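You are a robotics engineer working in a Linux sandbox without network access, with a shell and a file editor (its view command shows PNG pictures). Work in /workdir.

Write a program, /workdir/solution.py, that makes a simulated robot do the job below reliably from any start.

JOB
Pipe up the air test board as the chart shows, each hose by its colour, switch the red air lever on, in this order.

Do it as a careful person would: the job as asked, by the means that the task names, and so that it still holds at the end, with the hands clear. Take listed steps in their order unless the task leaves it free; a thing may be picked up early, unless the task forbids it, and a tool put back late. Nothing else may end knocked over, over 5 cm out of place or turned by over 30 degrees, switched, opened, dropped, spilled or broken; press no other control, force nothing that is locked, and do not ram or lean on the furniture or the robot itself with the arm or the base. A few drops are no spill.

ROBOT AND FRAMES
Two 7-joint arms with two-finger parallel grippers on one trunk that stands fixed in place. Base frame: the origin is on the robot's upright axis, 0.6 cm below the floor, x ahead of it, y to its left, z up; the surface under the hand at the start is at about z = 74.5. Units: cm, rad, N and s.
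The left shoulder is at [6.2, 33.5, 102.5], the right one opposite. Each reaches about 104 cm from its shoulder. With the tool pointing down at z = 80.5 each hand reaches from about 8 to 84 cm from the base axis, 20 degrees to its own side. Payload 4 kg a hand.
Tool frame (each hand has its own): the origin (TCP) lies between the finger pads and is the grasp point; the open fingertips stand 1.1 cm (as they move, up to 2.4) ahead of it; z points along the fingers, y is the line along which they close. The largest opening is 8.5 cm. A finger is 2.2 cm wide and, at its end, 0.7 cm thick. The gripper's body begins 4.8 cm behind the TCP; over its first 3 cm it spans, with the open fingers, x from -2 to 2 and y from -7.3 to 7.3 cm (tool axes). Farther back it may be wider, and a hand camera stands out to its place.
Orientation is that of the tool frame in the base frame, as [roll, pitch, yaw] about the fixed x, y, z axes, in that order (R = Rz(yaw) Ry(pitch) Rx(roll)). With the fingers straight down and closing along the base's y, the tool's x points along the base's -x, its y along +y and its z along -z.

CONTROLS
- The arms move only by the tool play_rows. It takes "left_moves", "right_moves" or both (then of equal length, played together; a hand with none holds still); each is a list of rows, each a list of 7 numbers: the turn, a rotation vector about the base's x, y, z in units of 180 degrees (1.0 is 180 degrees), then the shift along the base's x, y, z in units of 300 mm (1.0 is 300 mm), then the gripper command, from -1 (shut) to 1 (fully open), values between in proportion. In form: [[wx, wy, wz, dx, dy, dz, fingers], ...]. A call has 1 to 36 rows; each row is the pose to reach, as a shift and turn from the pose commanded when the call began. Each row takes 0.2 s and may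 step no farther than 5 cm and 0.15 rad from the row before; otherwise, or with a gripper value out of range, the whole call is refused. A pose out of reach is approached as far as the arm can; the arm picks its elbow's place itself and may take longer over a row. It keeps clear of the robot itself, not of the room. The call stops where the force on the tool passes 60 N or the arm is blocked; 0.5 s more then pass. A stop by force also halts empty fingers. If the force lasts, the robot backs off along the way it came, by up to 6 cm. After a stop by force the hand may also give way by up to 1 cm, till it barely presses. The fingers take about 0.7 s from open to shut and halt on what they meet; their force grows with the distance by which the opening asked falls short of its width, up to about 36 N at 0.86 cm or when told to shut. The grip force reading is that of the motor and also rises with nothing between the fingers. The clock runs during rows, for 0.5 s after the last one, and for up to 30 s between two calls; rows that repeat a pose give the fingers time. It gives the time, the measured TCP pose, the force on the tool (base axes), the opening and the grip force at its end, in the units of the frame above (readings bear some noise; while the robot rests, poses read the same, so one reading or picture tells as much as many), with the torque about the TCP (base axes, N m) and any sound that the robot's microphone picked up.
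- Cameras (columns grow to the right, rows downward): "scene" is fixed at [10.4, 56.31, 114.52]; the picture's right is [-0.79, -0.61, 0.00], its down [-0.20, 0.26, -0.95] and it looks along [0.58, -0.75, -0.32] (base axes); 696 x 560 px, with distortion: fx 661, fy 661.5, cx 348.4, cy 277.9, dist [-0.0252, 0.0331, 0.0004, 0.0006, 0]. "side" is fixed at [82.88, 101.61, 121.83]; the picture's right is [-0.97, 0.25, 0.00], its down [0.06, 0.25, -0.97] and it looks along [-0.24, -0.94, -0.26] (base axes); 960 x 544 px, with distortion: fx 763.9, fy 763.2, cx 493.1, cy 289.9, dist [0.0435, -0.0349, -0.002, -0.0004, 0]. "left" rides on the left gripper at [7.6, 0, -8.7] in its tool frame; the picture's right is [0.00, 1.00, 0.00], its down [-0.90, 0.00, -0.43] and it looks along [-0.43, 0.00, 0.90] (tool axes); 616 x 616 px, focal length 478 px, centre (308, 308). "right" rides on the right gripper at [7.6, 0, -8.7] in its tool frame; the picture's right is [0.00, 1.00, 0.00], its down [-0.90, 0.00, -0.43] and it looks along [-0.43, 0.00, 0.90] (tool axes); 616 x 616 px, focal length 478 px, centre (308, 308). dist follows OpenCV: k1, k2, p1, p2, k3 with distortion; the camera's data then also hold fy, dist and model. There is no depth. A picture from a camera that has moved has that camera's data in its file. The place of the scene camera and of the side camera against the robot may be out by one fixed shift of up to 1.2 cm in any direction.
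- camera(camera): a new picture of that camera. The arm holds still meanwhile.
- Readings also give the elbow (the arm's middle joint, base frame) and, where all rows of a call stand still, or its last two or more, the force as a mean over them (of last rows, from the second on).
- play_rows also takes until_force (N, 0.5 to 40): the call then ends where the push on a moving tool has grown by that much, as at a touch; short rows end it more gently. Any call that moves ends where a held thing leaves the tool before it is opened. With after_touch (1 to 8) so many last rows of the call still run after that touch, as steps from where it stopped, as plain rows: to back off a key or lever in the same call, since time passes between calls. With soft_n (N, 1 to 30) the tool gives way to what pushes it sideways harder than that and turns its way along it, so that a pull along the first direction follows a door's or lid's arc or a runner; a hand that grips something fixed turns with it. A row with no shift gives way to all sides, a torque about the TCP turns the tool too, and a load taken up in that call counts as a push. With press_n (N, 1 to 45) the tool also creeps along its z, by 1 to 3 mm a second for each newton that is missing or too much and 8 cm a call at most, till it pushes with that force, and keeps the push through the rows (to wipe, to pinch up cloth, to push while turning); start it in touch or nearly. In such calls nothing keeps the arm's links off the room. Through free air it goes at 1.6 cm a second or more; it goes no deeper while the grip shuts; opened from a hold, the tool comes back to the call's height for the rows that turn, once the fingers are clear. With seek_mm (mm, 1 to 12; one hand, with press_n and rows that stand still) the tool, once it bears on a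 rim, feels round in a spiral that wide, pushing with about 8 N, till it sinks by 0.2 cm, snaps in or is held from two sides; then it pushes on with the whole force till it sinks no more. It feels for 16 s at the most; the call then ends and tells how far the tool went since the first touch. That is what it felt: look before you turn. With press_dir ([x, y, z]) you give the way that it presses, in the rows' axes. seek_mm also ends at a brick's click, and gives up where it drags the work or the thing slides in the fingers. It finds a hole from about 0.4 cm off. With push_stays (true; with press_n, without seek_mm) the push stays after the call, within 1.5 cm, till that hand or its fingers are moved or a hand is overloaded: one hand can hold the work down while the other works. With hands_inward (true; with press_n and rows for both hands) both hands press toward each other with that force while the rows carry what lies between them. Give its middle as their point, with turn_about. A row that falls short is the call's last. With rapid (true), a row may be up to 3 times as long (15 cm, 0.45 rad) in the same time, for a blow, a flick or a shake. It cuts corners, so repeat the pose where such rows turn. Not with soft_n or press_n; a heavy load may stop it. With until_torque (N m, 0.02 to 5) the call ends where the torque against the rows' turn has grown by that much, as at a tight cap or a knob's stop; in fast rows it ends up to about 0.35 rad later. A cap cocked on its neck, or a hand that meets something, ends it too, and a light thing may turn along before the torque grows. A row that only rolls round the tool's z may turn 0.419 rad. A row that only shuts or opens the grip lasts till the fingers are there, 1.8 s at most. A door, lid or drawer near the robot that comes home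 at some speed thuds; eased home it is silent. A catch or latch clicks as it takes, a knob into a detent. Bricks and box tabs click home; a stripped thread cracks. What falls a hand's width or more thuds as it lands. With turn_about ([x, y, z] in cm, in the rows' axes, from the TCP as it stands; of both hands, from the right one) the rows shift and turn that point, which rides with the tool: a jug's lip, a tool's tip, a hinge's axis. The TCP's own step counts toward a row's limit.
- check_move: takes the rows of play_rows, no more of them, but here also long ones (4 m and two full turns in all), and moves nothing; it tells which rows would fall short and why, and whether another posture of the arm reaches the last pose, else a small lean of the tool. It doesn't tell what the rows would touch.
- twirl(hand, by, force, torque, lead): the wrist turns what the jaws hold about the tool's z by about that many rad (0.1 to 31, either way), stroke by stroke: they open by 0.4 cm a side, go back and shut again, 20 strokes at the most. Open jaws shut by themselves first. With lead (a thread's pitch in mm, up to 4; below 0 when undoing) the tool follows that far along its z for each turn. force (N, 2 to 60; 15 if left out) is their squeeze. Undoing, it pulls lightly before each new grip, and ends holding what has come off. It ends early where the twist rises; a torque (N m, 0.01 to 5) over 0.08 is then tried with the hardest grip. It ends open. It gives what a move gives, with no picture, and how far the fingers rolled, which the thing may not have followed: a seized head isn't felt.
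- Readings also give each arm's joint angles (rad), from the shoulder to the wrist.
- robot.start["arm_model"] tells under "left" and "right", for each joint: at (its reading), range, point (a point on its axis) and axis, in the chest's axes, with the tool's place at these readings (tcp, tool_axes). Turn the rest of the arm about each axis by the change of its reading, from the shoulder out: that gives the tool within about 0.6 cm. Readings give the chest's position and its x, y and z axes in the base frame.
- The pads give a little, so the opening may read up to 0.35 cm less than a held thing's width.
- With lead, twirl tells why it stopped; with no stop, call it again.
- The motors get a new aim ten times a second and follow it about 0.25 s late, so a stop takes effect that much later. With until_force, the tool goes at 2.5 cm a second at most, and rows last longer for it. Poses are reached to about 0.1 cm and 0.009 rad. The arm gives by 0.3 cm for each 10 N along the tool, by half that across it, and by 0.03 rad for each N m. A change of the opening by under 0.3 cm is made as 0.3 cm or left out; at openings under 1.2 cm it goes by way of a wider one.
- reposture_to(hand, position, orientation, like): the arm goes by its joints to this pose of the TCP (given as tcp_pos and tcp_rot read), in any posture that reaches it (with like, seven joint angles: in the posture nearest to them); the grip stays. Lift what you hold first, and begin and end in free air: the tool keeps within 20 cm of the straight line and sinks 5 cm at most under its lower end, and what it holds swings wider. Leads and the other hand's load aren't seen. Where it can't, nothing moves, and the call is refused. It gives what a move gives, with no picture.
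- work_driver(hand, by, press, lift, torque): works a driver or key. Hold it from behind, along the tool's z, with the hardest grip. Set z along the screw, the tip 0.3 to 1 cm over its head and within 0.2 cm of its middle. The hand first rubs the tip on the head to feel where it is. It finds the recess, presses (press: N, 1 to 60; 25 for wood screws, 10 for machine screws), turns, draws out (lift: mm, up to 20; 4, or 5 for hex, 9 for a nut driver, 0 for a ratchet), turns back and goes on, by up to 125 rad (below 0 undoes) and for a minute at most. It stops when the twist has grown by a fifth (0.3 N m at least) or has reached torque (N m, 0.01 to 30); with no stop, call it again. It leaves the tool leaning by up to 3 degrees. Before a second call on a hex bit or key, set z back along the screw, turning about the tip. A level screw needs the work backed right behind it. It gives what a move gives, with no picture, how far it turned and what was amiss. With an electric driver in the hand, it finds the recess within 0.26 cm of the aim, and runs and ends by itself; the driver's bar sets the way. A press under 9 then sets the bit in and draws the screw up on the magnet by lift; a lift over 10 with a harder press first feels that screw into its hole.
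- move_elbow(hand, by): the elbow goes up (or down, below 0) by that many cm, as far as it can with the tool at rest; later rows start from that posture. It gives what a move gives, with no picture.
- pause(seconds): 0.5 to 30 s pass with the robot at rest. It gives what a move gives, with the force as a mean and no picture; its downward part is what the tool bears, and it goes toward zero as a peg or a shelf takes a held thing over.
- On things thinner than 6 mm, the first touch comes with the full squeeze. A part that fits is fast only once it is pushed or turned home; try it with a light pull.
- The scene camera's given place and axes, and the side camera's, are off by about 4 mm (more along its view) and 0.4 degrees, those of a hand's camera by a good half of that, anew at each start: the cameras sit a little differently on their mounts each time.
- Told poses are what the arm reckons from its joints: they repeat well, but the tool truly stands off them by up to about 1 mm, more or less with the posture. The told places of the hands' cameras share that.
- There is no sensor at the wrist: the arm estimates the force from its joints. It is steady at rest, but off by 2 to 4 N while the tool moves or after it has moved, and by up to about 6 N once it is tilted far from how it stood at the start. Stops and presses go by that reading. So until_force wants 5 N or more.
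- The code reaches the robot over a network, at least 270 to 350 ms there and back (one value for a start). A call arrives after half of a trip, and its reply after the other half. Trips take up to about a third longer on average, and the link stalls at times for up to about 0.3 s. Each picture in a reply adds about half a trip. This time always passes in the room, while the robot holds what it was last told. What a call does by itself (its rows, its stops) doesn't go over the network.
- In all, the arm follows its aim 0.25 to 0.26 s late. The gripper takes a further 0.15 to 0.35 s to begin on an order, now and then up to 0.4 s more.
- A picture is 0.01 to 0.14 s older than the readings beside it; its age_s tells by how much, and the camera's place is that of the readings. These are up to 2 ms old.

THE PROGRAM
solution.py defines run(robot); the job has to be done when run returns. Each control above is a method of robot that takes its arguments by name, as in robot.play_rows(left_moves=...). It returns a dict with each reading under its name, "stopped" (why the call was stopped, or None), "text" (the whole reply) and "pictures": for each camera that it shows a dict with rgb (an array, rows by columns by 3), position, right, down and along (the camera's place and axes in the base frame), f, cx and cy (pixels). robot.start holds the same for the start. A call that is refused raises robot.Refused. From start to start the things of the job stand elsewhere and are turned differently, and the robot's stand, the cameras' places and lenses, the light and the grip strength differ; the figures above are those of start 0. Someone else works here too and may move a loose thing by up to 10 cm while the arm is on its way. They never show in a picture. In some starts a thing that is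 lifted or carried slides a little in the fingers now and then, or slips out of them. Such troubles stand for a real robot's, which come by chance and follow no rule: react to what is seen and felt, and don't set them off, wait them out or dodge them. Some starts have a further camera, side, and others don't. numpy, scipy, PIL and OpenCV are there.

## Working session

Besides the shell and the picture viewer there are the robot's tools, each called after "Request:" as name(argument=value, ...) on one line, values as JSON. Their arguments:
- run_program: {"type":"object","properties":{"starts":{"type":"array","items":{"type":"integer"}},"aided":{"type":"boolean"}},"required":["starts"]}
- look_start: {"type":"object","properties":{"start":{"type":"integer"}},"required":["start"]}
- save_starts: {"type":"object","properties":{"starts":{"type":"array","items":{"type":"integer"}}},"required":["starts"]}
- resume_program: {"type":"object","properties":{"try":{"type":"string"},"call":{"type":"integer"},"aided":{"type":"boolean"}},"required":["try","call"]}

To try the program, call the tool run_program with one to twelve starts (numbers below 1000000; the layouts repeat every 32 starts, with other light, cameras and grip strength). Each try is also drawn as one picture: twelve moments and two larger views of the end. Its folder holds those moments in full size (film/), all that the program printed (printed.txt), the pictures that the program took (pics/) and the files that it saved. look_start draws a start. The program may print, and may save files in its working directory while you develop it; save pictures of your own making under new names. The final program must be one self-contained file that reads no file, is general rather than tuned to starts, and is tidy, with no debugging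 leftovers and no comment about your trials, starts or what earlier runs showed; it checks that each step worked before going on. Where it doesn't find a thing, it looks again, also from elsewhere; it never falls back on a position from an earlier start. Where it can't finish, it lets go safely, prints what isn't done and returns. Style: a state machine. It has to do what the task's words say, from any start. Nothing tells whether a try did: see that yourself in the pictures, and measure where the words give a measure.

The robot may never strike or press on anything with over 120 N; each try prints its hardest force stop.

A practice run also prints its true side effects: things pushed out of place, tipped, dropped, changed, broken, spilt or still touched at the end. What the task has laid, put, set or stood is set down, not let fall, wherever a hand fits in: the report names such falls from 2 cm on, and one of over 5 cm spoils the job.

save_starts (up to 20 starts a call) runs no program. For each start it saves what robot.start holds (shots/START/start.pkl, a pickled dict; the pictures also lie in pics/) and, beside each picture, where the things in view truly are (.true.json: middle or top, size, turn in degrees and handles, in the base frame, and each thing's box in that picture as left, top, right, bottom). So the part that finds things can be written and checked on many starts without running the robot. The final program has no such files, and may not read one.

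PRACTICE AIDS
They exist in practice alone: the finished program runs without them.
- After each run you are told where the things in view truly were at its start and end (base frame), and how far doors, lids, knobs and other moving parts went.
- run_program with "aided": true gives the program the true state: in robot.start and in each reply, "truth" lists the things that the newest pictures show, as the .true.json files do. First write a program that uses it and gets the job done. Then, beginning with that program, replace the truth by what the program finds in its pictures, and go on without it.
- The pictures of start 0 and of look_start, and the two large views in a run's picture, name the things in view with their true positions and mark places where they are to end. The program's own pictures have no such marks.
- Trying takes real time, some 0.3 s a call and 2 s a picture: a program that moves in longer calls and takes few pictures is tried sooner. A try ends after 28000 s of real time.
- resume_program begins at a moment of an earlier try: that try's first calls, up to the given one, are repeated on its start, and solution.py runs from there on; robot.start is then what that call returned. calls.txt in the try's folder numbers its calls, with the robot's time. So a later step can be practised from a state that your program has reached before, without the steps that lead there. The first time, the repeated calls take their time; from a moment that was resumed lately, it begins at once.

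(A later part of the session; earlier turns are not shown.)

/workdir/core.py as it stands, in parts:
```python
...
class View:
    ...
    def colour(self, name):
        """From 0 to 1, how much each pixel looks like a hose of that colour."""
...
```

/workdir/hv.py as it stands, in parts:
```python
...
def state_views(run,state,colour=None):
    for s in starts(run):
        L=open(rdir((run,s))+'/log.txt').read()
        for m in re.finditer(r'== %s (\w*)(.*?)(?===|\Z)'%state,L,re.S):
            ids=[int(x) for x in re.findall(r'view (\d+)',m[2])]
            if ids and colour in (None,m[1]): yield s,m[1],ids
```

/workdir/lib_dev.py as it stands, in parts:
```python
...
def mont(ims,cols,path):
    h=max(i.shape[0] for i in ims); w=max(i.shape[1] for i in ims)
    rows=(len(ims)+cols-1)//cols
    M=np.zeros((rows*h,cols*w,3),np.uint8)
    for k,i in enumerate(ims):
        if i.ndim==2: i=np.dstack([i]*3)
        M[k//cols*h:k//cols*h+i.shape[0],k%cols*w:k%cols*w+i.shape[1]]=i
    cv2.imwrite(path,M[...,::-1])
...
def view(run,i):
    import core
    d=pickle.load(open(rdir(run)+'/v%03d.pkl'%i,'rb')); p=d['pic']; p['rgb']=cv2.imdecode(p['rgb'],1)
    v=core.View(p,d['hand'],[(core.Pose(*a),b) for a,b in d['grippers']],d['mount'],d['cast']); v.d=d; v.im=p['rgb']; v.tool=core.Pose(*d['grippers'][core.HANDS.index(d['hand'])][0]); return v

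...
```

```bash
cd /workdir && cat src/g_job.py
```

```text
# ---------------------------------------------------------------- the job

# The side to which each wrist is bent while its hand works at the board.
SIDE_ON = {"left": -1, "right": 1}
# Heading and tilt of the views from which the board is measured.
SURVEY_VIEWS = {"right": ((10, 30), (45, 40), (80, 57)), "left": ((-75, 50), (-45, 65), (0, 57))}
# Places, in the board's frame, around which hoses are looked for.
LOOKOUTS = ((-4, 24), (-4, -24), (-2, 42), (-2, -40), (0, 0), (12, 30), (12, -30), (-18, 20), (-18, -20))
HANGING_HEIGHT = 33  # of a hand that holds out a hose, above the table
HANGING_TWIST = 0.47  # the share of a hose's sideways bend that is left while it hangs
# Where a plug is tried, ahead and left of where its port should be.
PROBES = ((0, 0), (0.35, 0), (-0.35, 0), (0, 0.3), (0, -0.3))
SETBACKS_ALLOWED = 10  # for each hose, and for each other part of the job

Hose = namedtuple("Hose", "colour ports")
Find = namedtuple("Find", "merit view part is_plug hand tilt")
Offer = namedtuple("Offer", "pose plug heading bend")


def best_of(ways):
    return max(ways, key=lambda way: way.merit)


def hose_bends(hose):
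    """How far left of each hand's heading the hose is to bend, so that it is not twisted between its ports."""
    run = heading_of(np.subtract(PORTS[hose.ports["right"]], PORTS[hose.ports["left"]]))
    bend = 45 * np.clip(round((run + 15) / 45), -1, 1)
    return {"left": bend, "right": min(90 + bend, 90)}


class Job:
    """The state machine. Each state is a method that returns the next state."""

    def __init__(self, robot):
        self.rig = Rig(robot)
        self.board = None
        self.table_z = ROUGH_TABLE_Z
        self.hoses = None  # those still to do, the present one first
        self.piped = []
        self.air_on = False
        self.lookouts = list(LOOKOUTS)
        self.tried = []  # places where picking the present hose was tried
        self.found = self.offer = None
        self.misses = 0  # failed tries in a row to take a free plug
        self.holds = {}
        self.setbacks = 0

    def run(self):
        state = self.decide
        while state:
            try:
                state = state()
            except (Setback, self.rig.robot.Refused) as setback:
                print(f"{state.__name__}: {setback}")
                self.setbacks += 1
                state = self.regain if self.setbacks < SETBACKS_ALLOWED + 4 else self.finish

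    # ------------------------------------------------------------ helpers

    @property
    def hose(self):
        return self.hoses[0]

    @property
    def yaw(self):
        return heading_of(self.board.R[:, 0])

    def heading(self, hand):
        return heading_of(self.rig.pose(hand).R[:, 1]) + 90

    def handover_spot(self, holder, height):
        """The place in front of the board where a hand holds out a hose."""
        return np.array([min(41, self.board.p[0] - 13), -10 + 8 * OUTWARD[holder], self.table_z + height])

    def park(self, hand):
        side = OUTWARD[hand]
        pose = Pose(np.array([44, 42 * side, self.table_z + 32]), tool_axes(-20 * side, 15))
        if not self.rig.is_at(hand, pose, within=3):
            self.rig.swing(hand, pose)

    def look_down(self, target, distance):
        """A view from above, by the hand on the target's side; after a setback, from another angle."""
        hand = "left" if target[1] > -5 else "right"
        self.park(OTHER[hand])
        self.rig.grip(hand, 8.5)
        heading = self.rig.chains[hand].bearing(target) + (0, 25, -25)[self.setbacks % 3]
        aim = target - 0.12 * distance * level(heading)
        self.rig.swing(hand, *(viewpoint(aim, distance, heading, LOOK_DOWN + more) for more in (0, 12, -15, 25, -30)))
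        return self.rig.look(hand)

    def look_from_side(self, hand, target, distance, heading, tilt):
        """A view from about the given side, as near to it as the arm gets."""
        self.park(OTHER[hand])
        self.rig.swing(hand, *(viewpoint(target, distance, heading + aside, tilt - steeper)
                               for steeper in (0, 15) for aside in (0, -15, 15, -30, 30)), wrist=SIDE_ON[hand])
        return self.rig.look(hand)

    def look_round(self, board):
        return [self.look_from_side(hand, board.to_base([6, -1, 0]), 29 + 9 * bool(self.piped), heading, tilt)
                for hand, angles in SURVEY_VIEWS.items() for heading, tilt in angles]

    def check_holds(self):
        for hand, hold in self.holds.items():
            if not (grips_plug if hold.upright else grips_hose)(self.rig, hand):
                raise Setback(f"the {hand} hand has lost its hold")

    def ways_to_pick(self, around, distance):
        """Look down on a place, and give each way to pick the present hose that shows there."""
        view, colour = self.look_down(around, distance), self.hose.colour
        hidden = view.cover(fixtures(self.board), 3)
        things = np.max([hidden] + [view.colour(each) for each in COLOURS], axis=0)
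        for finder in (find_lying_plugs, find_hose_stretches):
            parts = [(merit + 0.1 * hose_side(view, colour, part) - 5 * clutter_beside(view, things, part)
                      - 0.5 * sum(np.linalg.norm((part.middle - place)[:2]) < 2 for place in self.tried), part)
                     for merit, part in finder(view, colour, around, hidden)]
            for merit, part in sorted(parts, key=lambda entry: -entry[0])[:3]:
                hands = HANDS if part.middle[1] > -12 else HANDS[::-1]
                for tilt, hand in product((0, 15, -15, 30, -30, 45), hands):
                    if all(self.rig.reaches(hand, top_grasp(part, tilt).shifted(height * UP)) for height in (15, 0)):
                        yield Find(merit - 0.005 * abs(tilt), view, part, finder is find_lying_plugs, hand, tilt)
                        break

    def seen_again(self, close):
        """The plug or stretch of hose that is to be picked, as a closer view shows it."""
        (_, view, part, is_plug, _, _), colour = self.found, self.hose.colour
        if is_plug:
            sight = view.eye.p - part.middle
            fits = [fit_plug([view, close], colour, Plug(part.middle + height * sight / sight[2], part.axis),
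                             slack=(2, 2, 0.5), lean=15) for height in (0, 1.2, 2.4)]
        else:
            fits = [(Plug(stretch.middle - 0.25 * UP, stretch.axis * np.sign(stretch.axis @ part.axis)),
                     merit - 0.2 * np.linalg.norm(stretch.middle - part.middle))
                    for merit, stretch in find_hose_stretches(close, colour, part.middle)]
        part, share = max(fits, key=lambda fit: fit[1], default=(None, 0))
        if share < 0.4:
            raise Setback("the hose is not where it was seen")
        return part

    def ways_to_take(self, holder, plug):
        """Each way to hold a hose out for the other hand, best first; `plug` is its free plug in the tool frame."""
        rig, hand = self.rig, OTHER[holder]
        heading = -90 * OUTWARD[hand]
        for twist in (0, -45, 45, -90, 90, -135, 135, 180):
            bend = hose_bends(self.hose)[hand] + twist
            axes = tool_axes(heading + bend + 180 - HANGING_TWIST * self.holds[holder].bend, 0)
            pose = Pose(self.handover_spot(holder, HANGING_HEIGHT) - axes @ plug.middle * [1, 1, 0], axes)
            free = Plug(pose.to_base(plug.middle), axes @ plug.axis)
            grasp = side_grasp(free, heading)
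            if (free.axis @ level(heading) > -0.2 and gap_between(grasp, pose) > 1
                    and lowest_point(grasp) > self.table_z + 4
                    and rig.reaches(holder, pose) and rig.reaches(hand, grasp, -1)):
                yield Offer(pose, free, heading, bend)

    def port_heading(self, hand):
        """The heading with which a hand can work at its port of the present hose."""
        port, wrist = port_place(self.board, self.hose.ports[hand]), np.sign(self.rig.joints(hand)[5])
        if hand == "left":
            wishes = (-15, -5, 5, 15, 25, -25, -35)
        else:
            wishes = range(95 if hose_bends(self.hose)["left"] > 0 else 75, 40, -10)
        for heading in self.yaw + np.array(wishes):
            grasp = side_grasp(Plug(port, -UP), heading)
            if all(self.rig.reaches(hand, grasp.shifted(shift), wrist)
                   for shift in (1.5 * level(self.yaw), 5 * UP - 9 * level(heading))):
                return heading
        raise Setback(f"port {self.hose.ports[hand]} is out of reach")

    # ------------------------------------------------------------ states

    def decide(self):
        if self.setbacks >= SETBACKS_ALLOWED:
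            return (self.finish, self.lay_down, self.let_go)[len(self.holds)]
        if self.board is None:
            return self.survey
        if self.hoses is None:
            return self.read
        if not self.hoses:
            return self.inspect
        if not self.holds:
            return self.find
        if len(self.holds) == 1:
            return self.hold_out if self.misses < 3 else self.lay_down
        return self.line_up if all(hold.upright for hold in self.holds.values()) else self.let_go

    def survey(self):
        """Find the board, then measure it and the hands' cameras against each other."""
        for y in (-8, 18, -35):
            around = np.array([62, y, ROUGH_TABLE_Z + PORT_HEIGHT])
            rough = spot_board(self.look_down(around, 42), around)
            if rough:
                break
        else:
            raise Setback("the board is not in sight")
        self.board, self.rig.mounts = survey_board(self.look_round(rough), rough)
        self.table_z = self.board.p[2] - PORT_HEIGHT
        return self.read

    def read(self):
        """Read off the chart which ports each hose joins; they are piped up from left to right."""
        for hand, aside in (("left", 5), ("left", 18), ("right", -8), ("right", 5)):
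            middle = chart_frame(self.board).to_base([6, aside, 0])
            chart = read_chart(self.look_from_side(hand, middle, 38, self.yaw, 75), self.board)
            if chart:
                hoses = [Hose(colour, dict(zip(HANDS, ports))) for colour, ports in chart.items()]
                self.hoses = sorted(hoses, key=lambda hose: -PORTS[hose.ports["right"]][1])
                return self.find
        raise Setback("the chart cannot be read")

    def find(self):
        """Look round the table for the present hose, and choose where and with which hand to lift it."""
        ways = []
        for lookout in self.lookouts:
            here = list(self.ways_to_pick(self.board.to_base([*lookout, PLUG_RADIUS - PORT_HEIGHT]), 42))
            if here and best_of(here).merit < 1.5:
                here = list(self.ways_to_pick(best_of(here).part.middle, 36))
            ways += here
            if here and best_of(here).merit >= 1.5:
                self.lookouts.sort(key=lambda each: each != lookout)
                break
        if not ways:
            raise Setback(f"the {self.hose.colour} hose is not in sight")
        self.found = best_of(ways)
        return self.pick

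    def pick(self):
        """Look at the hose again from close by, take it from above and lift it clear of the table."""
        rig, (_, view, part, _, hand, tilt) = self.rig, self.found
        self.tried.append(part.middle)
        self.misses = 0
        grasp = top_grasp(part, tilt)
        self.park(OTHER[hand])
        rig.swing(hand, *(grasp.shifted(height * UP) for height in (26, 20, 15)))
        height = (rig.pose(hand).p - grasp.p)[2]
        rig.grip(hand, 2.8)
        rig.move(hand, grasp.shifted(-5 * grasp.R[:, 2]))
        part = self.seen_again(rig.look(hand))
        grasp = top_grasp(part, tilt)
        rig.move(hand, grasp.shifted(-3 * grasp.R[:, 2]))
        if rig.nudge(hand, 3 * grasp.R[:, 2], until_force=12):
            rig.nudge(hand, -0.15 * grasp.R[:, 2])
        rig.grip(hand, 0)
        self.holds[hand] = Hold(in_tool(part, grasp), 90 * hose_side(view, self.hose.colour, part), False)
        self.check_holds()
        lifted, (x, y, z) = grasp.shifted(height * UP), self.handover_spot(hand, HANGING_HEIGHT)
        y = max(y, lifted.p[1], key=lambda each: each * OUTWARD[hand])
        rig.move(hand, lifted, Pose(np.array([x, y, z]), lifted.R), step=2)
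        return self.hold_out

    def hold_out(self):
        """Turn the hanging hose before the empty hand's camera, find its free plug and offer it to that hand."""
        rig, ((holder, hold),) = self.rig, self.holds.items()
        hand, spot = OTHER[holder], self.handover_spot(holder, HANGING_HEIGHT)
        turns = OUTWARD[hand] * (np.array([-45, 0, 45]) + 25 * self.misses)
        self.misses += 1
        rig.bend_wrist_down(holder)
        views, poses = [], []
        for facing in rig.chains[holder].bearing(spot) + turns:
            pose = Pose(spot - 5 * level(facing + HANGING_TWIST * hold.bend), tool_axes(facing, 0))
            if views:
                rig.move(holder, pose)
                rig.wait(0.8)
            else:
                rig.swing(holder, pose)
                rig.grip(hand, 8.5)
                rig.swing(hand, viewpoint(spot - 18 * UP, 32, -90 * OUTWARD[hand], 85), wrist=-1)
            self.check_holds()
            views.append(rig.look(hand))
            poses.append(rig.pose(holder))
        for view, pose in zip(views, poses):
            view.carry_along(pose, poses[-1])
        plug = find_free_plug(views, self.hose.colour, Plug(spot - 14 * UP, -UP), 13, 100, poses[-1].p)
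        if plug is None:
            raise Setback("the free plug does not show")
        offers = list(self.ways_to_take(holder, Plug(poses[-1].to_local(plug.middle), plug.axis @ poses[-1].R)))
        if not offers:
            raise Setback("the free plug cannot be got at")
        self.offer = offers[(self.misses - 1) % len(offers)]
        rig.turn_to(holder, self.offer.pose)
        return self.take

    def take(self):
        """The empty hand takes the free plug from the side, so that it can be held upright."""
        rig, (holder,) = self.rig, self.holds
        hand, (_, plug, heading, bend) = OTHER[holder], self.offer
        before = side_grasp(plug, heading, back=6)
        views = []
        for aside in (-3.5, 3.5):
            rig.move(hand, before.shifted(aside * before.R[:, 1]))
            views.append(rig.look(hand))
        plug = find_free_plug(views, self.hose.colour, plug, 4, 30, rig.pose(holder).p)
        if plug is None:
            raise Setback("the free plug is not where it was seen")
        rig.grip(hand, 3.6)
        rig.move(hand, side_grasp(plug, heading, back=4.5), side_grasp(plug, heading), step=1)
        grasp = rig.pose(hand)
        rig.grip(hand, 0)
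        self.holds[hand] = Hold(in_tool(plug, grasp), bend, True)
        self.check_holds()
        self.misses = 0
        return self.decide

    def let_go(self):
        """The hand whose hold will not do lowers its end beside the other one, opens and makes way."""
        rig = self.rig
        hand, keeper = sorted(HANDS, key=lambda each: self.holds[each].upright)
        hold, heading = self.holds[keeper], self.heading(keeper)
        aside = level(heading + np.clip(hold.bend, -60, 60))
        if rig.pose(hand).p[2] > rig.pose(keeper).p[2] + (6 if grips_plug(rig, hand) else 13):
            middle = self.handover_spot(hand, 24)
            rig.follow({keeper: [upright_pose(hold, middle, heading)],
                        hand: [Pose(middle + 14 * aside + 6 * UP, rig.pose(hand).R)]})
        self.check_holds()
        del self.holds[hand]
        rig.grip(hand, 5)
        rig.nudge(hand, -6 * rig.pose(hand).R[:, 2] + 3 * aside, step=2)
        rig.nudge(hand, 20 * level(90 * OUTWARD[hand]), step=2.5)
        self.park(hand)
        return self.decide

    def line_up(self):
        """Bring both plugs upright and side by side, the way they are to stand in their ports."""
        middle, span = self.handover_spot("right", 20), 4.5 * level(hose_bends(self.hose)["left"] - 15)
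        self.rig.follow({"left": [upright_pose(self.holds["left"], middle - span, -15)],
                         "right": [upright_pose(self.holds["right"], middle + span, 90)]})
        self.check_holds()
        return self.carry

    def carry(self):
        """Bring both plugs over their ports, low and from the front right, past the hoses already there."""
        rig, board, ports = self.rig, self.board, self.hose.ports
        headings = {hand: self.port_heading(hand) for hand in HANDS}
        over = {hand: np.array([*PORTS[ports[hand]], TIP + 4]) for hand in HANDS}
        lane = min([over["right"][1]] + [PORTS[port][1] - 8 for hose in self.piped for port in hose.ports.values()])
        gate = np.array([-6, lane, TIP + 6])
        span = 8 * level(hose_bends(self.hose)["left"] - 15)
        places = {"left": (gate - span + 5 * UP, gate - span, over["left"] + [-5, 0, 0], over["left"]),
                  "right": (gate + 5 * UP, gate, over["right"] + [-5, -3, 0], over["right"])}
        rig.follow({hand: [upright_pose(self.holds[hand], place, headings[hand])
                           for place in board.to_base(places[hand])] for hand in HANDS}, step=2)
        self.check_holds()
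        return self.plug_in

    def plug_in(self):
        """Push one plug home and then the other; one that meets its port's rim is tried a little to each side."""
        rig = self.rig
        ports = {hand: port_place(self.board, self.hose.ports[hand]) for hand in HANDS}
        poses = {hand: upright_pose(self.holds[hand], ports[hand] + (TIP + 0.5) * UP, self.heading(hand))
                 for hand in HANDS}
        rig.follow({hand: [pose] for hand, pose in poses.items()}, step=0.8)
        for hand, pose in poses.items():
            for probe in PROBES:
                if any(probe):
                    beside = pose.shifted(turn(UP, self.heading(hand)) @ [*probe, 0.3])
                    rig.move(hand, rig.pose(hand).shifted(1.5 * UP), beside, step=0.5)
                self.check_holds()
                if push_home(rig, hand, self.holds[hand], ports[hand]):
                    break
            else:
                self.holds[hand] = self.holds[hand]._replace(upright=False)
                raise Setback(f"the plug did not go home in port {self.hose.ports[hand]}")
        self.piped.append(self.hoses.pop(0))
        self.holds.clear()
        self.tried.clear()
        self.setbacks = 0
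        return self.withdraw

    def withdraw(self):
        """Let go of both plugs and back away from the hoses."""
        rig = self.rig
        for hand in HANDS:
            rig.grip(hand, 2.6)
        rig.follow({hand: [rig.pose(hand).shifted(up * UP - back * level(self.heading(hand)))
                           for back, up in ((4, 0.5), (9, 3), (9, 23))] for hand in HANDS}, step=1.5)
        return self.decide

    def inspect(self):
        """See from all round that every plug stands in its port, before any air is let in."""
        views = self.look_round(self.board)
        for hose in self.piped:
            gaps = {hand: seat_gaps(views, hose.colour, port_place(self.board, port))
                    for hand, port in hose.ports.items()}
            log("seat", hose.colour, {h: np.round(g, 2) for h, g in gaps.items()})
        return self.switch_on

    def switch_on(self):
        """Push the lever round with the left hand's shut fingertips, leaning away from the hoses."""
        rig, board = self.rig, self.board
        pivot = board.to_base(LEVER_PIVOT)
        self.park("right")
        axes = tool_axes(self.yaw + 90, -20)

        def pushing(angle):
            clearance = 0.55 + np.abs(level(angle)) @ [1.1, 0.75, 0]
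            tips = board.to_base(LEVER_PIVOT + 4.0 * level(angle) + clearance * level(angle - 90) + 0.7 * UP)
            return Pose(tips - fingertip_reach(0) * axes[:, 2], axes)

        rig.swing("left", pushing(-10).shifted(22 * UP + 6 * board.R[:, 1]))
        rig.grip("left", 0)
        rig.move("left", pushing(-10).shifted(-6 * axes[:, 2]))
        rig.move("left", *(pushing(angle) for angle in range(-10, 93, 6)), step=0.6)
        rig.move("left", pushing(80), pushing(80).shifted(-25 * axes[:, 2]))
        rig.grip("left", 8.5)
        angle = lever_angle(self.look_down(pivot + 3 * board.R[:, 1], 36), board)
        log("lever", angle)
        if angle is None or angle < 80:
            raise Setback("the lever is not on")
        self.air_on = True
        return self.finish

    def regain(self):
        """After a setback, bring both hands up into free air, with whatever they still hold."""
        rig = self.rig
        rig.wait(1)
        self.holds = {hand: hold._replace(upright=hold.upright and grips_plug(rig, hand))
                      for hand, hold in self.holds.items() if grips_hose(rig, hand)}
        height = self.table_z + 30
        for hand in HANDS:
            if hand not in self.holds and rig.pose(hand).p[2] < height:
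                rig.grip(hand, 2.8)
                rig.nudge(hand, -7 * rig.pose(hand).R[:, 2], step=1.5)
        rises = {hand: max(height - rig.pose(hand).p[2], 0) for hand in HANDS}
        rises.update(dict.fromkeys(self.holds, min((rises[hand] for hand in self.holds), default=0)))
        rig.play({hand: [rig.row(hand, shift=rise * (row / 16) ** 2 * UP) for row in range(1, 17)]
                  for hand, rise in rises.items()})
        return self.decide

    def lay_down(self):
        """Lay the hose that one hand holds on the table, in front of the board and to that hand's side."""
        rig, (hand,) = self.rig, self.holds
        outward = level(90 * OUTWARD[hand])
        above = Pose(self.handover_spot(hand, 26), tool_axes(-90 * OUTWARD[hand], 0))
        self.park(OTHER[hand])
        rig.bend_wrist_down(hand)
        rig.swing(hand, above)
        rig.move(hand, above.shifted(12 * outward - 20 * UP), step=1.5)
        rig.nudge(hand, -3 * UP, until_force=12)
        self.holds.clear()
        rig.grip(hand, 4)
        rig.nudge(hand, 26 * UP, step=2)
        return self.decide

    def finish(self):
        """Leave both hands open and clear of the work, and say what is not done."""
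        for hand in HANDS:
            with suppress(Setback, self.rig.robot.Refused):
                self.rig.grip(hand, 8.5)
                self.park(hand)
        for colour in COLOURS:
            if all(hose.colour != colour for hose in self.piped):
                print(f"Not done: the {colour} hose is not piped up.")
        print("All hoses are piped up and the air is on." if self.air_on else "Not done: the air is not on.")


def run(robot):
    Job(robot).run()
```

```bash
cd /workdir; cat lib_dev.py hv.py e5.py dbg.py build.sh 2>/dev/null; ls; ls runs 2>/dev/null | tail
```

```text
import pickle, json, glob, numpy as np, cv2
def load(s): return pickle.load(open(f'/workdir/shots/{s}/start.pkl','rb'))
def truth(s):
    out={}
    for f in glob.glob(f'/workdir/shots/{s}/pics/*.true.json'):
        for t in json.load(open(f))['things']:
            out[(t['name'],tuple(t['centre']))]=t
    return [out[k] for k in sorted(out)]
def mont(ims,cols,path):
    h=max(i.shape[0] for i in ims); w=max(i.shape[1] for i in ims)
    rows=(len(ims)+cols-1)//cols
    M=np.zeros((rows*h,cols*w,3),np.uint8)
    for k,i in enumerate(ims):
        if i.ndim==2: i=np.dstack([i]*3)
        M[k//cols*h:k//cols*h+i.shape[0],k%cols*w:k%cols*w+i.shape[1]]=i
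    cv2.imwrite(path,M[...,::-1])
def pk(run): return [pickle.load(open(f,'rb')) for f in sorted(glob.glob(f'/workdir/runs/{run:03d}_*/p*.pkl'))]
def ray(p,u,v):
    d=p['along']+p['right']*(u-p['cx'])/p['f']+p['down']*(v-p['cy'])/p['f']; return d/np.linalg.norm(d)
def proj(p,X):
    d=np.asarray(X,float)-p['position']; z=d@p['along']
    return np.stack([p['f']*(d@p['right'])/z+p['cx'],p['f']*(d@p['down'])/z+p['cy']],-1)
def onz(p,u,v,z):
    d=ray(p,u,v); return p['position']+d*(z-p['position'][2])/d[2]
def tri(obs):
    A=np.zeros((3,3));b=np.zeros(3)
    for p,u,v in obs:
        d=ray(p,u,v);M=np.eye(3)-np.outer(d,d);A+=M;b+=M@p['position']
    return np.linalg.solve(A,b)
def crop(p,X,w,h,size):
    u,v=proj(p,X); k=size/w*((np.array(X)-p['position'])@p['along'])/p['f']; H=int(size*h/w)
    return cv2.warpAffine(p['rgb'],np.array([[k,0,size/2-k*u],[0,k,H/2-k*v]]),(size,H),flags=cv2.INTER_CUBIC)
def bright(i,g=.7): return (255*(i/255.)**g).astype(np.uint8)
np.set_printoptions(precision=2,suppress=True,linewidth=160)
def rdir(run): return glob.glob(f'/workdir/runs/{run:03d}_*')[0] if isinstance(run,int) else '/workdir/runs/%03d_start%d'%run
def nviews(run): return len(glob.glob(rdir(run)+'/v*.pkl'))
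def starts(run): return sorted(int(d.split('start')[1]) for d in glob.glob(f'/workdir/runs/{run:03d}_*'))
def board_of(run):
    import core
    return core.Pose(*pickle.load(open(rdir(run)+'/state.pkl','rb'))[0])
def view(run,i):
    import core
    d=pickle.load(open(rdir(run)+'/v%03d.pkl'%i,'rb')); p=d['pic']; p['rgb']=cv2.imdecode(p['rgb'],1)
    v=core.View(p,d['hand'],[(core.Pose(*a),b) for a,b in d['grippers']],d['mount'],d['cast']); v.d=d; v.im=p['rgb']; v.tool=core.Pose(*d['grippers'][core.HANDS.index(d['hand'])][0]); return v

def true_board(things):
    import core
    l=[t for t in things if 'lever' in t['name']][0]; pv=np.array(l['pivot']); yaw=core.heading_of(np.array(l['handles'][0])-pv)-l['now']
    R=core.turn(core.UP,yaw); return core.Pose(pv-R@[8,10.5,0],R)
from lib_dev import *
import re
def state_views(run,state,colour=None):
    for s in starts(run):
        L=open(rdir((run,s))+'/log.txt').read()
        for m in re.finditer(r'== %s (\w*)(.*?)(?===|\Z)'%state,L,re.S):
            ids=[int(x) for x in re.findall(r'view (\d+)',m[2])]
            if ids and colour in (None,m[1]): yield s,m[1],ids
def _wrap(name):
    f=getattr(Job,name)
    def g(self):
        log('== %s %s (next call %d)'%(name,self.hoses[0].colour if self.hoses else '',self.rig.robot.n+1))
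        pickle.dump(dict(board=self.board and tuple(self.board),mounts=self.rig.mounts,casts=self.rig.casts,jaws=self.rig.jaws,state=name,hoses=self.hoses and [tuple(h) for h in self.hoses],piped=[tuple(h) for h in self.piped],holds={k:(tuple(h.plug),)+tuple(h[1:]) for k,h in self.holds.items()}),open('s%03d.pkl'%self.rig.robot.n,'wb'))
        if self.board: pickle.dump((tuple(self.board),self.rig.mounts),open('state.pkl','wb'))
        try: return f(self)
        except Setback as e:
            log('!! SETBACK',e); print('#%d'%self.rig.robot.n,self.hoses[0].colour if self.hoses else '',end=' '); snap(self.rig)
            self.nsb=getattr(self,'nsb',0)+1
            if self.nsb>=MAXSB: print(e,'STOP'); return None
            raise
    g.__name__=name; setattr(Job,name,g)
for _n in 'survey read find pick hold_out line_up take let_go carry plug_in withdraw switch_on regain finish inspect unplug lay_down'.split():
    if hasattr(Job,_n): _wrap(_n)
def _logged(name,fmt):
    f=globals()[name]
    def g(*a,**k):
        r=f(*a,**k); log("     "+name,*fmt(a,r)); return r
    globals()[name]=g
def _err(p,c):
    t=tplugs(JOB.rig,c)
    return (p.middle-min(t,key=lambda t:np.linalg.norm(t[0]-p.middle))[0]) if t and p is not None else None
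def _tl(r):
    P=JOB.rig.pose(list(JOB.holds)[0]); return r and '%s %s'%(P.to_local(r.middle).round(1),r.axis@P.R)
_logged('find_free_plug',lambda a,r:('in tool',_tl(r),'bend',list(JOB.holds.values())[0].bend,'err',_err(r,a[1]),'exp err',_err(a[2],a[1])))
_logged('fit_plug',lambda a,r:(len(a[0]),r[0].middle,r[0].axis,round(float(r[1]),2),'err',_err(r[0],a[1])))
def _watch(r):
    if JOB.hoses and 'left_tcp_pos' in r:
        for h,hold in JOB.holds.items():
            P=Pose(np.array(r[h+'_tcp_pos']),Rotation.from_euler('xyz',r[h+'_tcp_rot']).as_matrix()); t=tplugs(JOB.rig,JOB.hose.colour)
            if t:
                t=min(t,key=lambda t:np.linalg.norm(t[0]-P.to_base(hold.plug.middle))); d=P.to_local(t[0])-hold.plug.middle
                tl=angle_between(P.R@hold.plug.axis,-UP)
                if np.linalg.norm(d-_last.get(h,9))>.15: log('     HELD',h,d,'tilt true %s est %.0f'%(t[2],tl)); _last[h]=d
    for h in HANDS:
        if h not in JOB.holds: _last.pop(h,None)
_last={}
MAXSB=6
def run(robot):
    global JOB
    JOB=Job(Spy(robot)); JOB.rig.robot.watch=_watch
    JOB.run(); print('piped',len(JOB.piped),'air',JOB.air_on); snap(JOB.rig)

# ---- debug harness
import pickle, time
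_log=open('log.txt','w')
def log(*a): print(*a,file=_log,flush=True)
np.set_printoptions(precision=2,suppress=True,linewidth=200)
class Spy:
    def __init__(s,r): s.r=r; s.start=r.start; s.Refused=r.Refused; s.n=0; s.truth=r.start.get('truth'); s.watch=lambda r:None
    def __getattr__(s,k):
        f=getattr(s.r,k)
        def g(**kw):
            s.n+=1
            try: r=f(**kw)
            except s.r.Refused as e:
                log('  #%d REFUSED'%s.n,k,e,kw if k!='play_rows' else ''); raise
            s.truth=r.get('truth',s.truth)
            if k=='camera': s.pic=r['pictures'][kw['camera']]
            elif 't' in r:
                for h in HANDS:
                    if h+'_moves' in kw or kw.get('hand')==h:
                        extra={a:b for a,b in r.items() if not a.startswith(('left_','right_','chest','left joints','right joints')) and a not in('t','text','truth','pictures') and b}
                        log('  #%d %s t%.0f %s'%(s.n,k[:4],r['t'],h[0]),r[h+'_tcp_pos'],'F',r[h+'_contact_force'],'op',r[h+'_opening'],'q',np.array(r[h+'_joint angles']),extra or '')
            s.watch(r)
            return r
        return g
_look=Rig.look; _cnt=[0]
def look(self,hand):
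    v=_look(self,hand); p=dict(self.robot.pic); p['rgb']=cv2.imencode('.png',p['rgb'])[1]
    pickle.dump(dict(pic=p,hand=hand,grippers=[(tuple(self.pose(h)),self.opening(h)) for h in HANDS],mount=self.mounts[hand],cast=v.cast,truth=self.robot.truth,call=self.robot.n),open('v%03d.pkl'%_cnt[0],'wb'))
    log('  #%d view %d %s'%(self.robot.n,_cnt[0],hand)); _cnt[0]+=1
    return v
Rig.look=look
def snap(rig,c='scene'):
    rig.robot.camera(camera=c); p=rig.robot.pic; p['poses']={h:tuple(rig.pose(h)) for h in HANDS}
    cv2.imwrite('snap%03d.jpg'%rig.robot.n,p['rgb'][...,::-1])
def tplugs(rig,c): return [(np.array(t['centre']),t.get('yaw'),t.get('tilt')) for t in (rig.robot.truth or []) if t['name']==c+' hose plug']
cd /workdir; cat src/*.py > core.py
if [ -n "$1" ]; then cat core.py dbg.py $1 > solution.py; else cp core.py solution.py; fi
python3 -c "import ast;ast.parse(open('solution.py').read())"
build.sh
core.py
dbg.py
devk.py
e1.py
e2.py
e3.py
e4.py
e5.py
ed.py
exp_base.py
hv.py
kin.py
lg.sh
lib_dev.py
m1.py
m2.py
m3.py
m4.py
m5.py
m6.py
pics
runs
shots
show.py
solution.py
src
src_v1
start0
t1.py
t2.py
t3.py
t4.py
v
013_start4
013_start5
013_start6
013_start7
014_start0
014_start1
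014_start2
014_start4
014_start5
014_start6
```

```bash
cd /workdir && sh build.sh e5.py && cat > t5.py <<'E'
from hv import *
import core
from core import *
for s,c,ids in state_views(14,'hold_out','black'): print(s,c,ids)
ims=[]
for s,ids in ((0,(64,65,66)),(2,(86,87,88))):
    for i in ids:
        v=view((14,s),i); ims.append(cv2.resize(v.im,(410,410)))
    for i in ids[:1]:
        v=view((14,s),i); ims.append(cv2.resize((v.colour('black')*255).astype(np.uint8),(410,410)))
mont(ims,4,'v/a.png')
E
python3 t5.py
```

```text
0 black [59, 60, 61]
0 black [64, 65, 66]
0 black [67, 68, 69]
0 black [70, 71, 72]
0 black [88, 89, 90]
0 black [91, 92, 93]
0 black [94, 95, 96]
1 black [69, 70, 71]
1 black [74, 75, 76]
1 black [77, 78, 79]
1 black [83, 84, 85]
2 black [81, 82, 83]
2 black [86, 87, 88]
2 black [89, 90, 91]
4 black [61, 62, 63]
4 black [66, 67, 68]
4 black [69, 70, 71]
4 black [72, 73, 74]
4 black [78, 79, 80]
4 black [81, 82, 83]
4 black [84, 85, 86]
5 black [59, 60, 61]
5 black [64, 65, 66]
```

View /workdir/v/a.png

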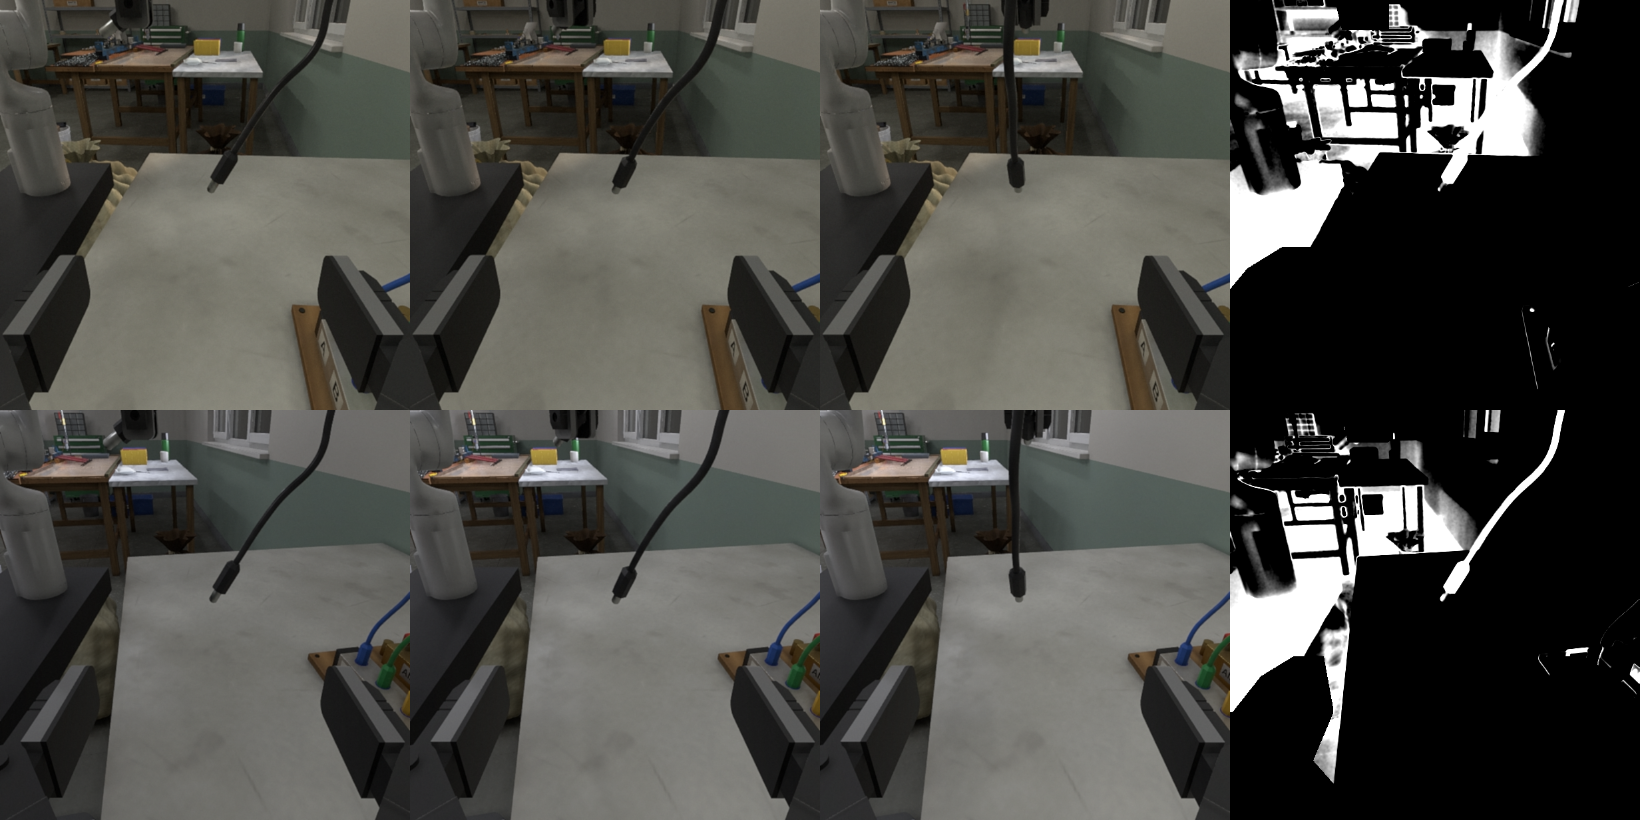

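```bash
cd /workdir && grep -n -B7 -A2 "REFUSED" runs/014_start6/log.txt | cut -c1-230 | grep -v HELD | head -70
```

```text
120-  #79 play t197 r [46.58, -40.34, 107.89] F [-0.4, 1.5, -0.1] op 5.04 q [-0.69  0.6   0.01  1.38 -0.74  1.85  2.31] 
121-  #80 repo t202 r [43.96, -42.01, 106.69] F [-0.4, 1.1, 0.5] op 5.04 q [-0.32  0.05  0.06  1.78 -0.2   1.12  0.79] 
122-== hold_out yellow (next call 81)
123-  #81 play t204 l [35.16, -19.96, 104.74] F [1.7, 0.1, -0.9] op 1.48 q [ 0.84  0.33 -0.46  1.88 -1.79 -0.43  1.28] 
124-  #82 play t205 l [35.23, -20.0, 104.7] F [1.8, -1.0, -0.1] op 1.48 q [ 0.66  0.32 -0.5   1.93 -1.83 -0.14  1.4 ] 
125-  #83 play t206 l [35.12, -19.98, 104.7] F [-0.1, 0.4, -0.6] op 1.48 q [ 0.69  0.31 -0.32  1.97 -1.81  0.15  1.44] 
126-  #84 play t208 l [35.18, -20.0, 104.72] F [1.2, -1.2, 0.3] op 1.48 q [ 0.55  0.35 -0.36  1.98 -1.77  0.36  1.48] 
127:  #85 REFUSED reposture_to it found no way there; nothing moved {'hand': 'left', 'position': [35.3480165358361, -3.6955847277056355, 107.65638633008562], 'like': [0.8929283021545459, 0.381999470760202, -0.00030923391042469875,
128-!! SETBACK a pose is out of the left hand's reach
129-== regain yellow (next call 87)
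130-  #88 play t214 l [35.17, -20.0, 104.71] F [1.2, -1.2, 0.3] op 1.48 q [ 0.55  0.35 -0.36  1.98 -1.77  0.35  1.48] 
131-  #88 play t214 r [43.98, -42.01, 106.69] F [0.0, 1.7, -0.4] op 5.04 q [-0.32  0.05  0.06  1.78 -0.2   1.12  0.79] 
132-== hold_out yellow (next call 89)
133:  #89 REFUSED reposture_to it found no way there; nothing moved {'hand': 'left', 'position': [35.0721335070364, -1.548843196317238, 107.65638633008562], 'like': [0.8590214513158994, 0.3376009635825871, -0.013275951887170042, 1
134-!! SETBACK a pose is out of the left hand's reach
135-== regain yellow (next call 91)
136-  #92 play t221 l [35.17, -20.0, 104.71] F [1.2, -1.2, 0.2] op 1.48 q [ 0.55  0.35 -0.36  1.98 -1.77  0.35  1.48] 
137-  #92 play t221 r [43.98, -42.01, 106.69] F [0.0, 1.6, -0.5] op 5.04 q [-0.32  0.05  0.06  1.78 -0.2   1.12  0.79] 
138-== hold_out yellow (next call 93)
139:  #93 REFUSED reposture_to it found no way there; nothing moved {'hand': 'left', 'position': [35.7293507441259, 0.5133585764101407, 107.65638633008562], 'like': [0.8093440561394225, 0.3111167754914148, -0.02424225399365591, 1.
140-!! SETBACK a pose is out of the left hand's reach
141-== regain yellow (next call 95)
142-  #96 play t228 l [35.17, -20.0, 104.71] F [1.1, -1.1, 0.3] op 1.48 q [ 0.55  0.35 -0.36  1.98 -1.77  0.35  1.48] 
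143-  #96 play t228 r [43.98, -42.01, 106.69] F [-0.1, 1.7, -0.4] op 5.04 q [-0.32  0.05  0.06  1.78 -0.2   1.12  0.79] 
144-== lay_down yellow (next call 97)
145:  #97 REFUSED reposture_to it found no way there; nothing moved {'hand': 'left', 'position': [40.051737661835325, -2.0, 100.65638633008562], 'like': [0.7695550501143426, 0.4594748264818866, -0.04201352360943067, 1.389097108074
146-!! SETBACK a pose is out of the left hand's reach
147-== regain yellow (next call 99)
148-  #100 play t235 l [35.17, -20.0, 104.7] F [1.1, -1.2, 0.4] op 1.48 q [ 0.55  0.35 -0.36  1.98 -1.77  0.35  1.48] 
149-  #100 play t235 r [43.98, -42.01, 106.69] F [-0.1, 1.7, -0.4] op 5.04 q [-0.32  0.05  0.06  1.78 -0.2   1.12  0.79] 
150-== lay_down yellow (next call 101)
151:  #101 REFUSED reposture_to it found no way there; nothing moved {'hand': 'left', 'position': [40.051737661835325, -2.0, 100.65638633008562], 'like': [0.7695550501143426, 0.4594748264818866, -0.04201352360943067, 1.38909710807
152-!! SETBACK a pose is out of the left hand's reach
```

```bash
cd /workdir && for s in 0 1 2 4 5 6; do echo start $s; grep -E "^==|SETBACK" runs/014_start$s/log.txt | sed 's/(next call /#/; s/)//; s/== //' | tr '\n' ';' | sed 's/yellow //g; s/blue //g; s/green //g; s/red //g; s/black //g' | cut -c1-1700; echo; done
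```

```text
start 0
survey  #1;read  #17;find #19;pick #21;hold_out #29;take #39;let_go #46;hold_out #51;take #66;line_up #73;carry #74;plug_in #75;withdraw #93;find #96;pick #100;hold_out #108;take #119;let_go #126;hold_out #131;take #146;line_up #153;carry #154;plug_in #155;withdraw #174;find #177;pick #181;hold_out #189;take #200;let_go #207;hold_out #212;take #227;line_up #234;carry #235;plug_in #236;withdraw #252;find #255;pick #263;hold_out #271;take #281;let_go #288;hold_out #293;take #309;line_up #316;carry #317;plug_in #318;withdraw #336;find #339;pick #343;hold_out #351;take #362;let_go #369;hold_out #374;!! SETBACK the free plug does not show;regain #390;hold_out #394;!! SETBACK the free plug does not show;regain #405;hold_out #409;!! SETBACK the free plug does not show;regain #420;lay_down #424;find #430;pick #469;hold_out #478;!! SETBACK the free plug does not show;regain #488;hold_out #492;!! SETBACK the free plug does not show;regain #503;hold_out #507;!! SETBACK the free plug does not show;

start 1
survey  #1;read  #17;find #19;pick #21;hold_out #29;take #39;let_go #46;hold_out #51;take #66;line_up #73;carry #74;plug_in #75;withdraw #92;find #95;pick #99;hold_out #107;take #118;let_go #125;hold_out #130;take #145;line_up #152;carry #153;plug_in #154;withdraw #172;find #175;pick #179;hold_out #187;take #198;let_go #205;hold_out #210;take #225;line_up #232;carry #233;plug_in #234;withdraw #250;find #253;pick #261;hold_out #269;take #279;let_go #286;hold_out #291;take #306;!! SETBACK the right hand has lost its hold;regain #314;hold_out #318;take #329;!! SETBACK the right hand has lost its hold;regain #337;hold_out #341;take #352;line_up #359;carry #360;plug_in #361;withdraw #380;find #383;pick #387;hold_out #395;take #406;let_go #413;hold_out #418;!! SETBACK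 a pose is out of the left hand's reach;regain #424;hold_out #426;!! SETBACK the free plug does not show;regain #437;hold_out #441;!! SETBACK the free plug does not show;regain #452;lay_down #456;find #462;pick #470;hold_out #478;!! SETBACK the free plug does not show;

start 2
survey  #1;read  #17;find #19;pick #21;hold_out #29;take #39;let_go #46;!! SETBACK the right hand has lost its hold;regain #48;let_go #50;hold_out #54;!! SETBACK a pose is out of the right hand's reach;regain #60;hold_out #62;take #73;let_go #80;hold_out #85;take #100;line_up #107;carry #108;plug_in #109;withdraw #128;find #131;pick #135;hold_out #143;take #154;let_go #161;hold_out #166;take #181;line_up #188;carry #189;plug_in #190;withdraw #208;find #211;pick #247;hold_out #256;take #266;let_go #273;hold_out #278;take #293;line_up #300;!! SETBACK a move was stopped (stopped in row 14 (left hand: the held thing left the tool; the commanded pose is now the measuone);regain #302;hold_out #306;!! SETBACK a pose is out of the right hand's reach;regain #308;hold_out #311;take #322;line_up #329;carry #330;plug_in #331;withdraw #352;find #355;pick #363;hold_out #371;take #381;let_go #388;hold_out #393;take #408;line_up #415;carry #416;plug_in #417;withdraw #437;find #440;pick #444;hold_out #452;take #463;let_go #470;hold_out #475;!! SETBACK the free plug does not show;regain #491;hold_out #495;!! SETBACK the free plug does not show;

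start 4
survey  #1;read  #24;find #26;pick #29;hold_out #37;take #47;let_go #54;hold_out #59;take #75;line_up #82;carry #83;plug_in #84;withdraw #107;find #110;pick #114;hold_out #122;take #133;let_go #140;hold_out #145;take #160;line_up #167;carry #168;plug_in #169;withdraw #189;find #192;pick #196;hold_out #205;take #215;let_go #222;hold_out #227;take #242;line_up #249;carry #250;plug_in #251;withdraw #271;find #274;pick #280;hold_out #288;take #299;let_go #306;hold_out #311;take #326;line_up #333;carry #334;plug_in #335;withdraw #368;find #371;pick #375;hold_out #383;take #394;let_go #401;hold_out #406;!! SETBACK the free plug does not show;regain #422;hold_out #426;!! SETBACK the free plug does not show;regain #437;hold_out #441;!! SETBACK the free plug does not show;regain #452;lay_down #456;find #462;pick #468;hold_out #477;!! SETBACK the free plug does not show;regain #487;hold_out #491;!! SETBACK the free plug does not show;regain #502;hold_out #506;!! SETBACK the free plug does not show;

start 5
survey  #1;read  #17;find #19;pick #21;hold_out #29;take #39;let_go #46;hold_out #51;take #66;line_up #73;carry #74;plug_in #75;withdraw #93;find #96;pick #100;hold_out #108;take #119;let_go #126;hold_out #131;!! SETBACK a pose is out of the right hand's reach;regain #137;hold_out #139;!! SETBACK a pose is out of the right hand's reach;regain #141;hold_out #143;take #154;line_up #161;carry #162;plug_in #163;withdraw #181;find #184;pick #188;hold_out #196;take #207;let_go #214;hold_out #219;!! SETBACK a pose is out of the right hand's reach;regain #225;hold_out #227;!! SETBACK a pose is out of the right hand's reach;regain #229;hold_out #231;take #242;line_up #249;carry #250;plug_in #251;withdraw #268;find #271;pick #279;hold_out #287;take #297;let_go #304;hold_out #309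;!! SETBACK a pose is out of the left hand's reach;regain #316;hold_out #318;take #329;line_up #336;carry #337;plug_in #338;withdraw #356;find #359;pick #363;hold_out #371;take #382;let_go #389;hold_out #394;!! SETBACK the free plug does not show;

start 6
survey  #1;read  #17;find #19;pick #21;hold_out #29;take #39;let_go #46;hold_out #51;take #66;line_up #73;!! SETBACK the right hand has lost its hold;regain #75;let_go #77;hold_out #81;!! SETBACK a pose is out of the left hand's reach;regain #87;hold_out #89;!! SETBACK a pose is out of the left hand's reach;regain #91;hold_out #93;!! SETBACK a pose is out of the left hand's reach;regain #95;lay_down #97;!! SETBACK a pose is out of the left hand's reach;regain #99;lay_down #101;!! SETBACK a pose is out of the left hand's reach;
```

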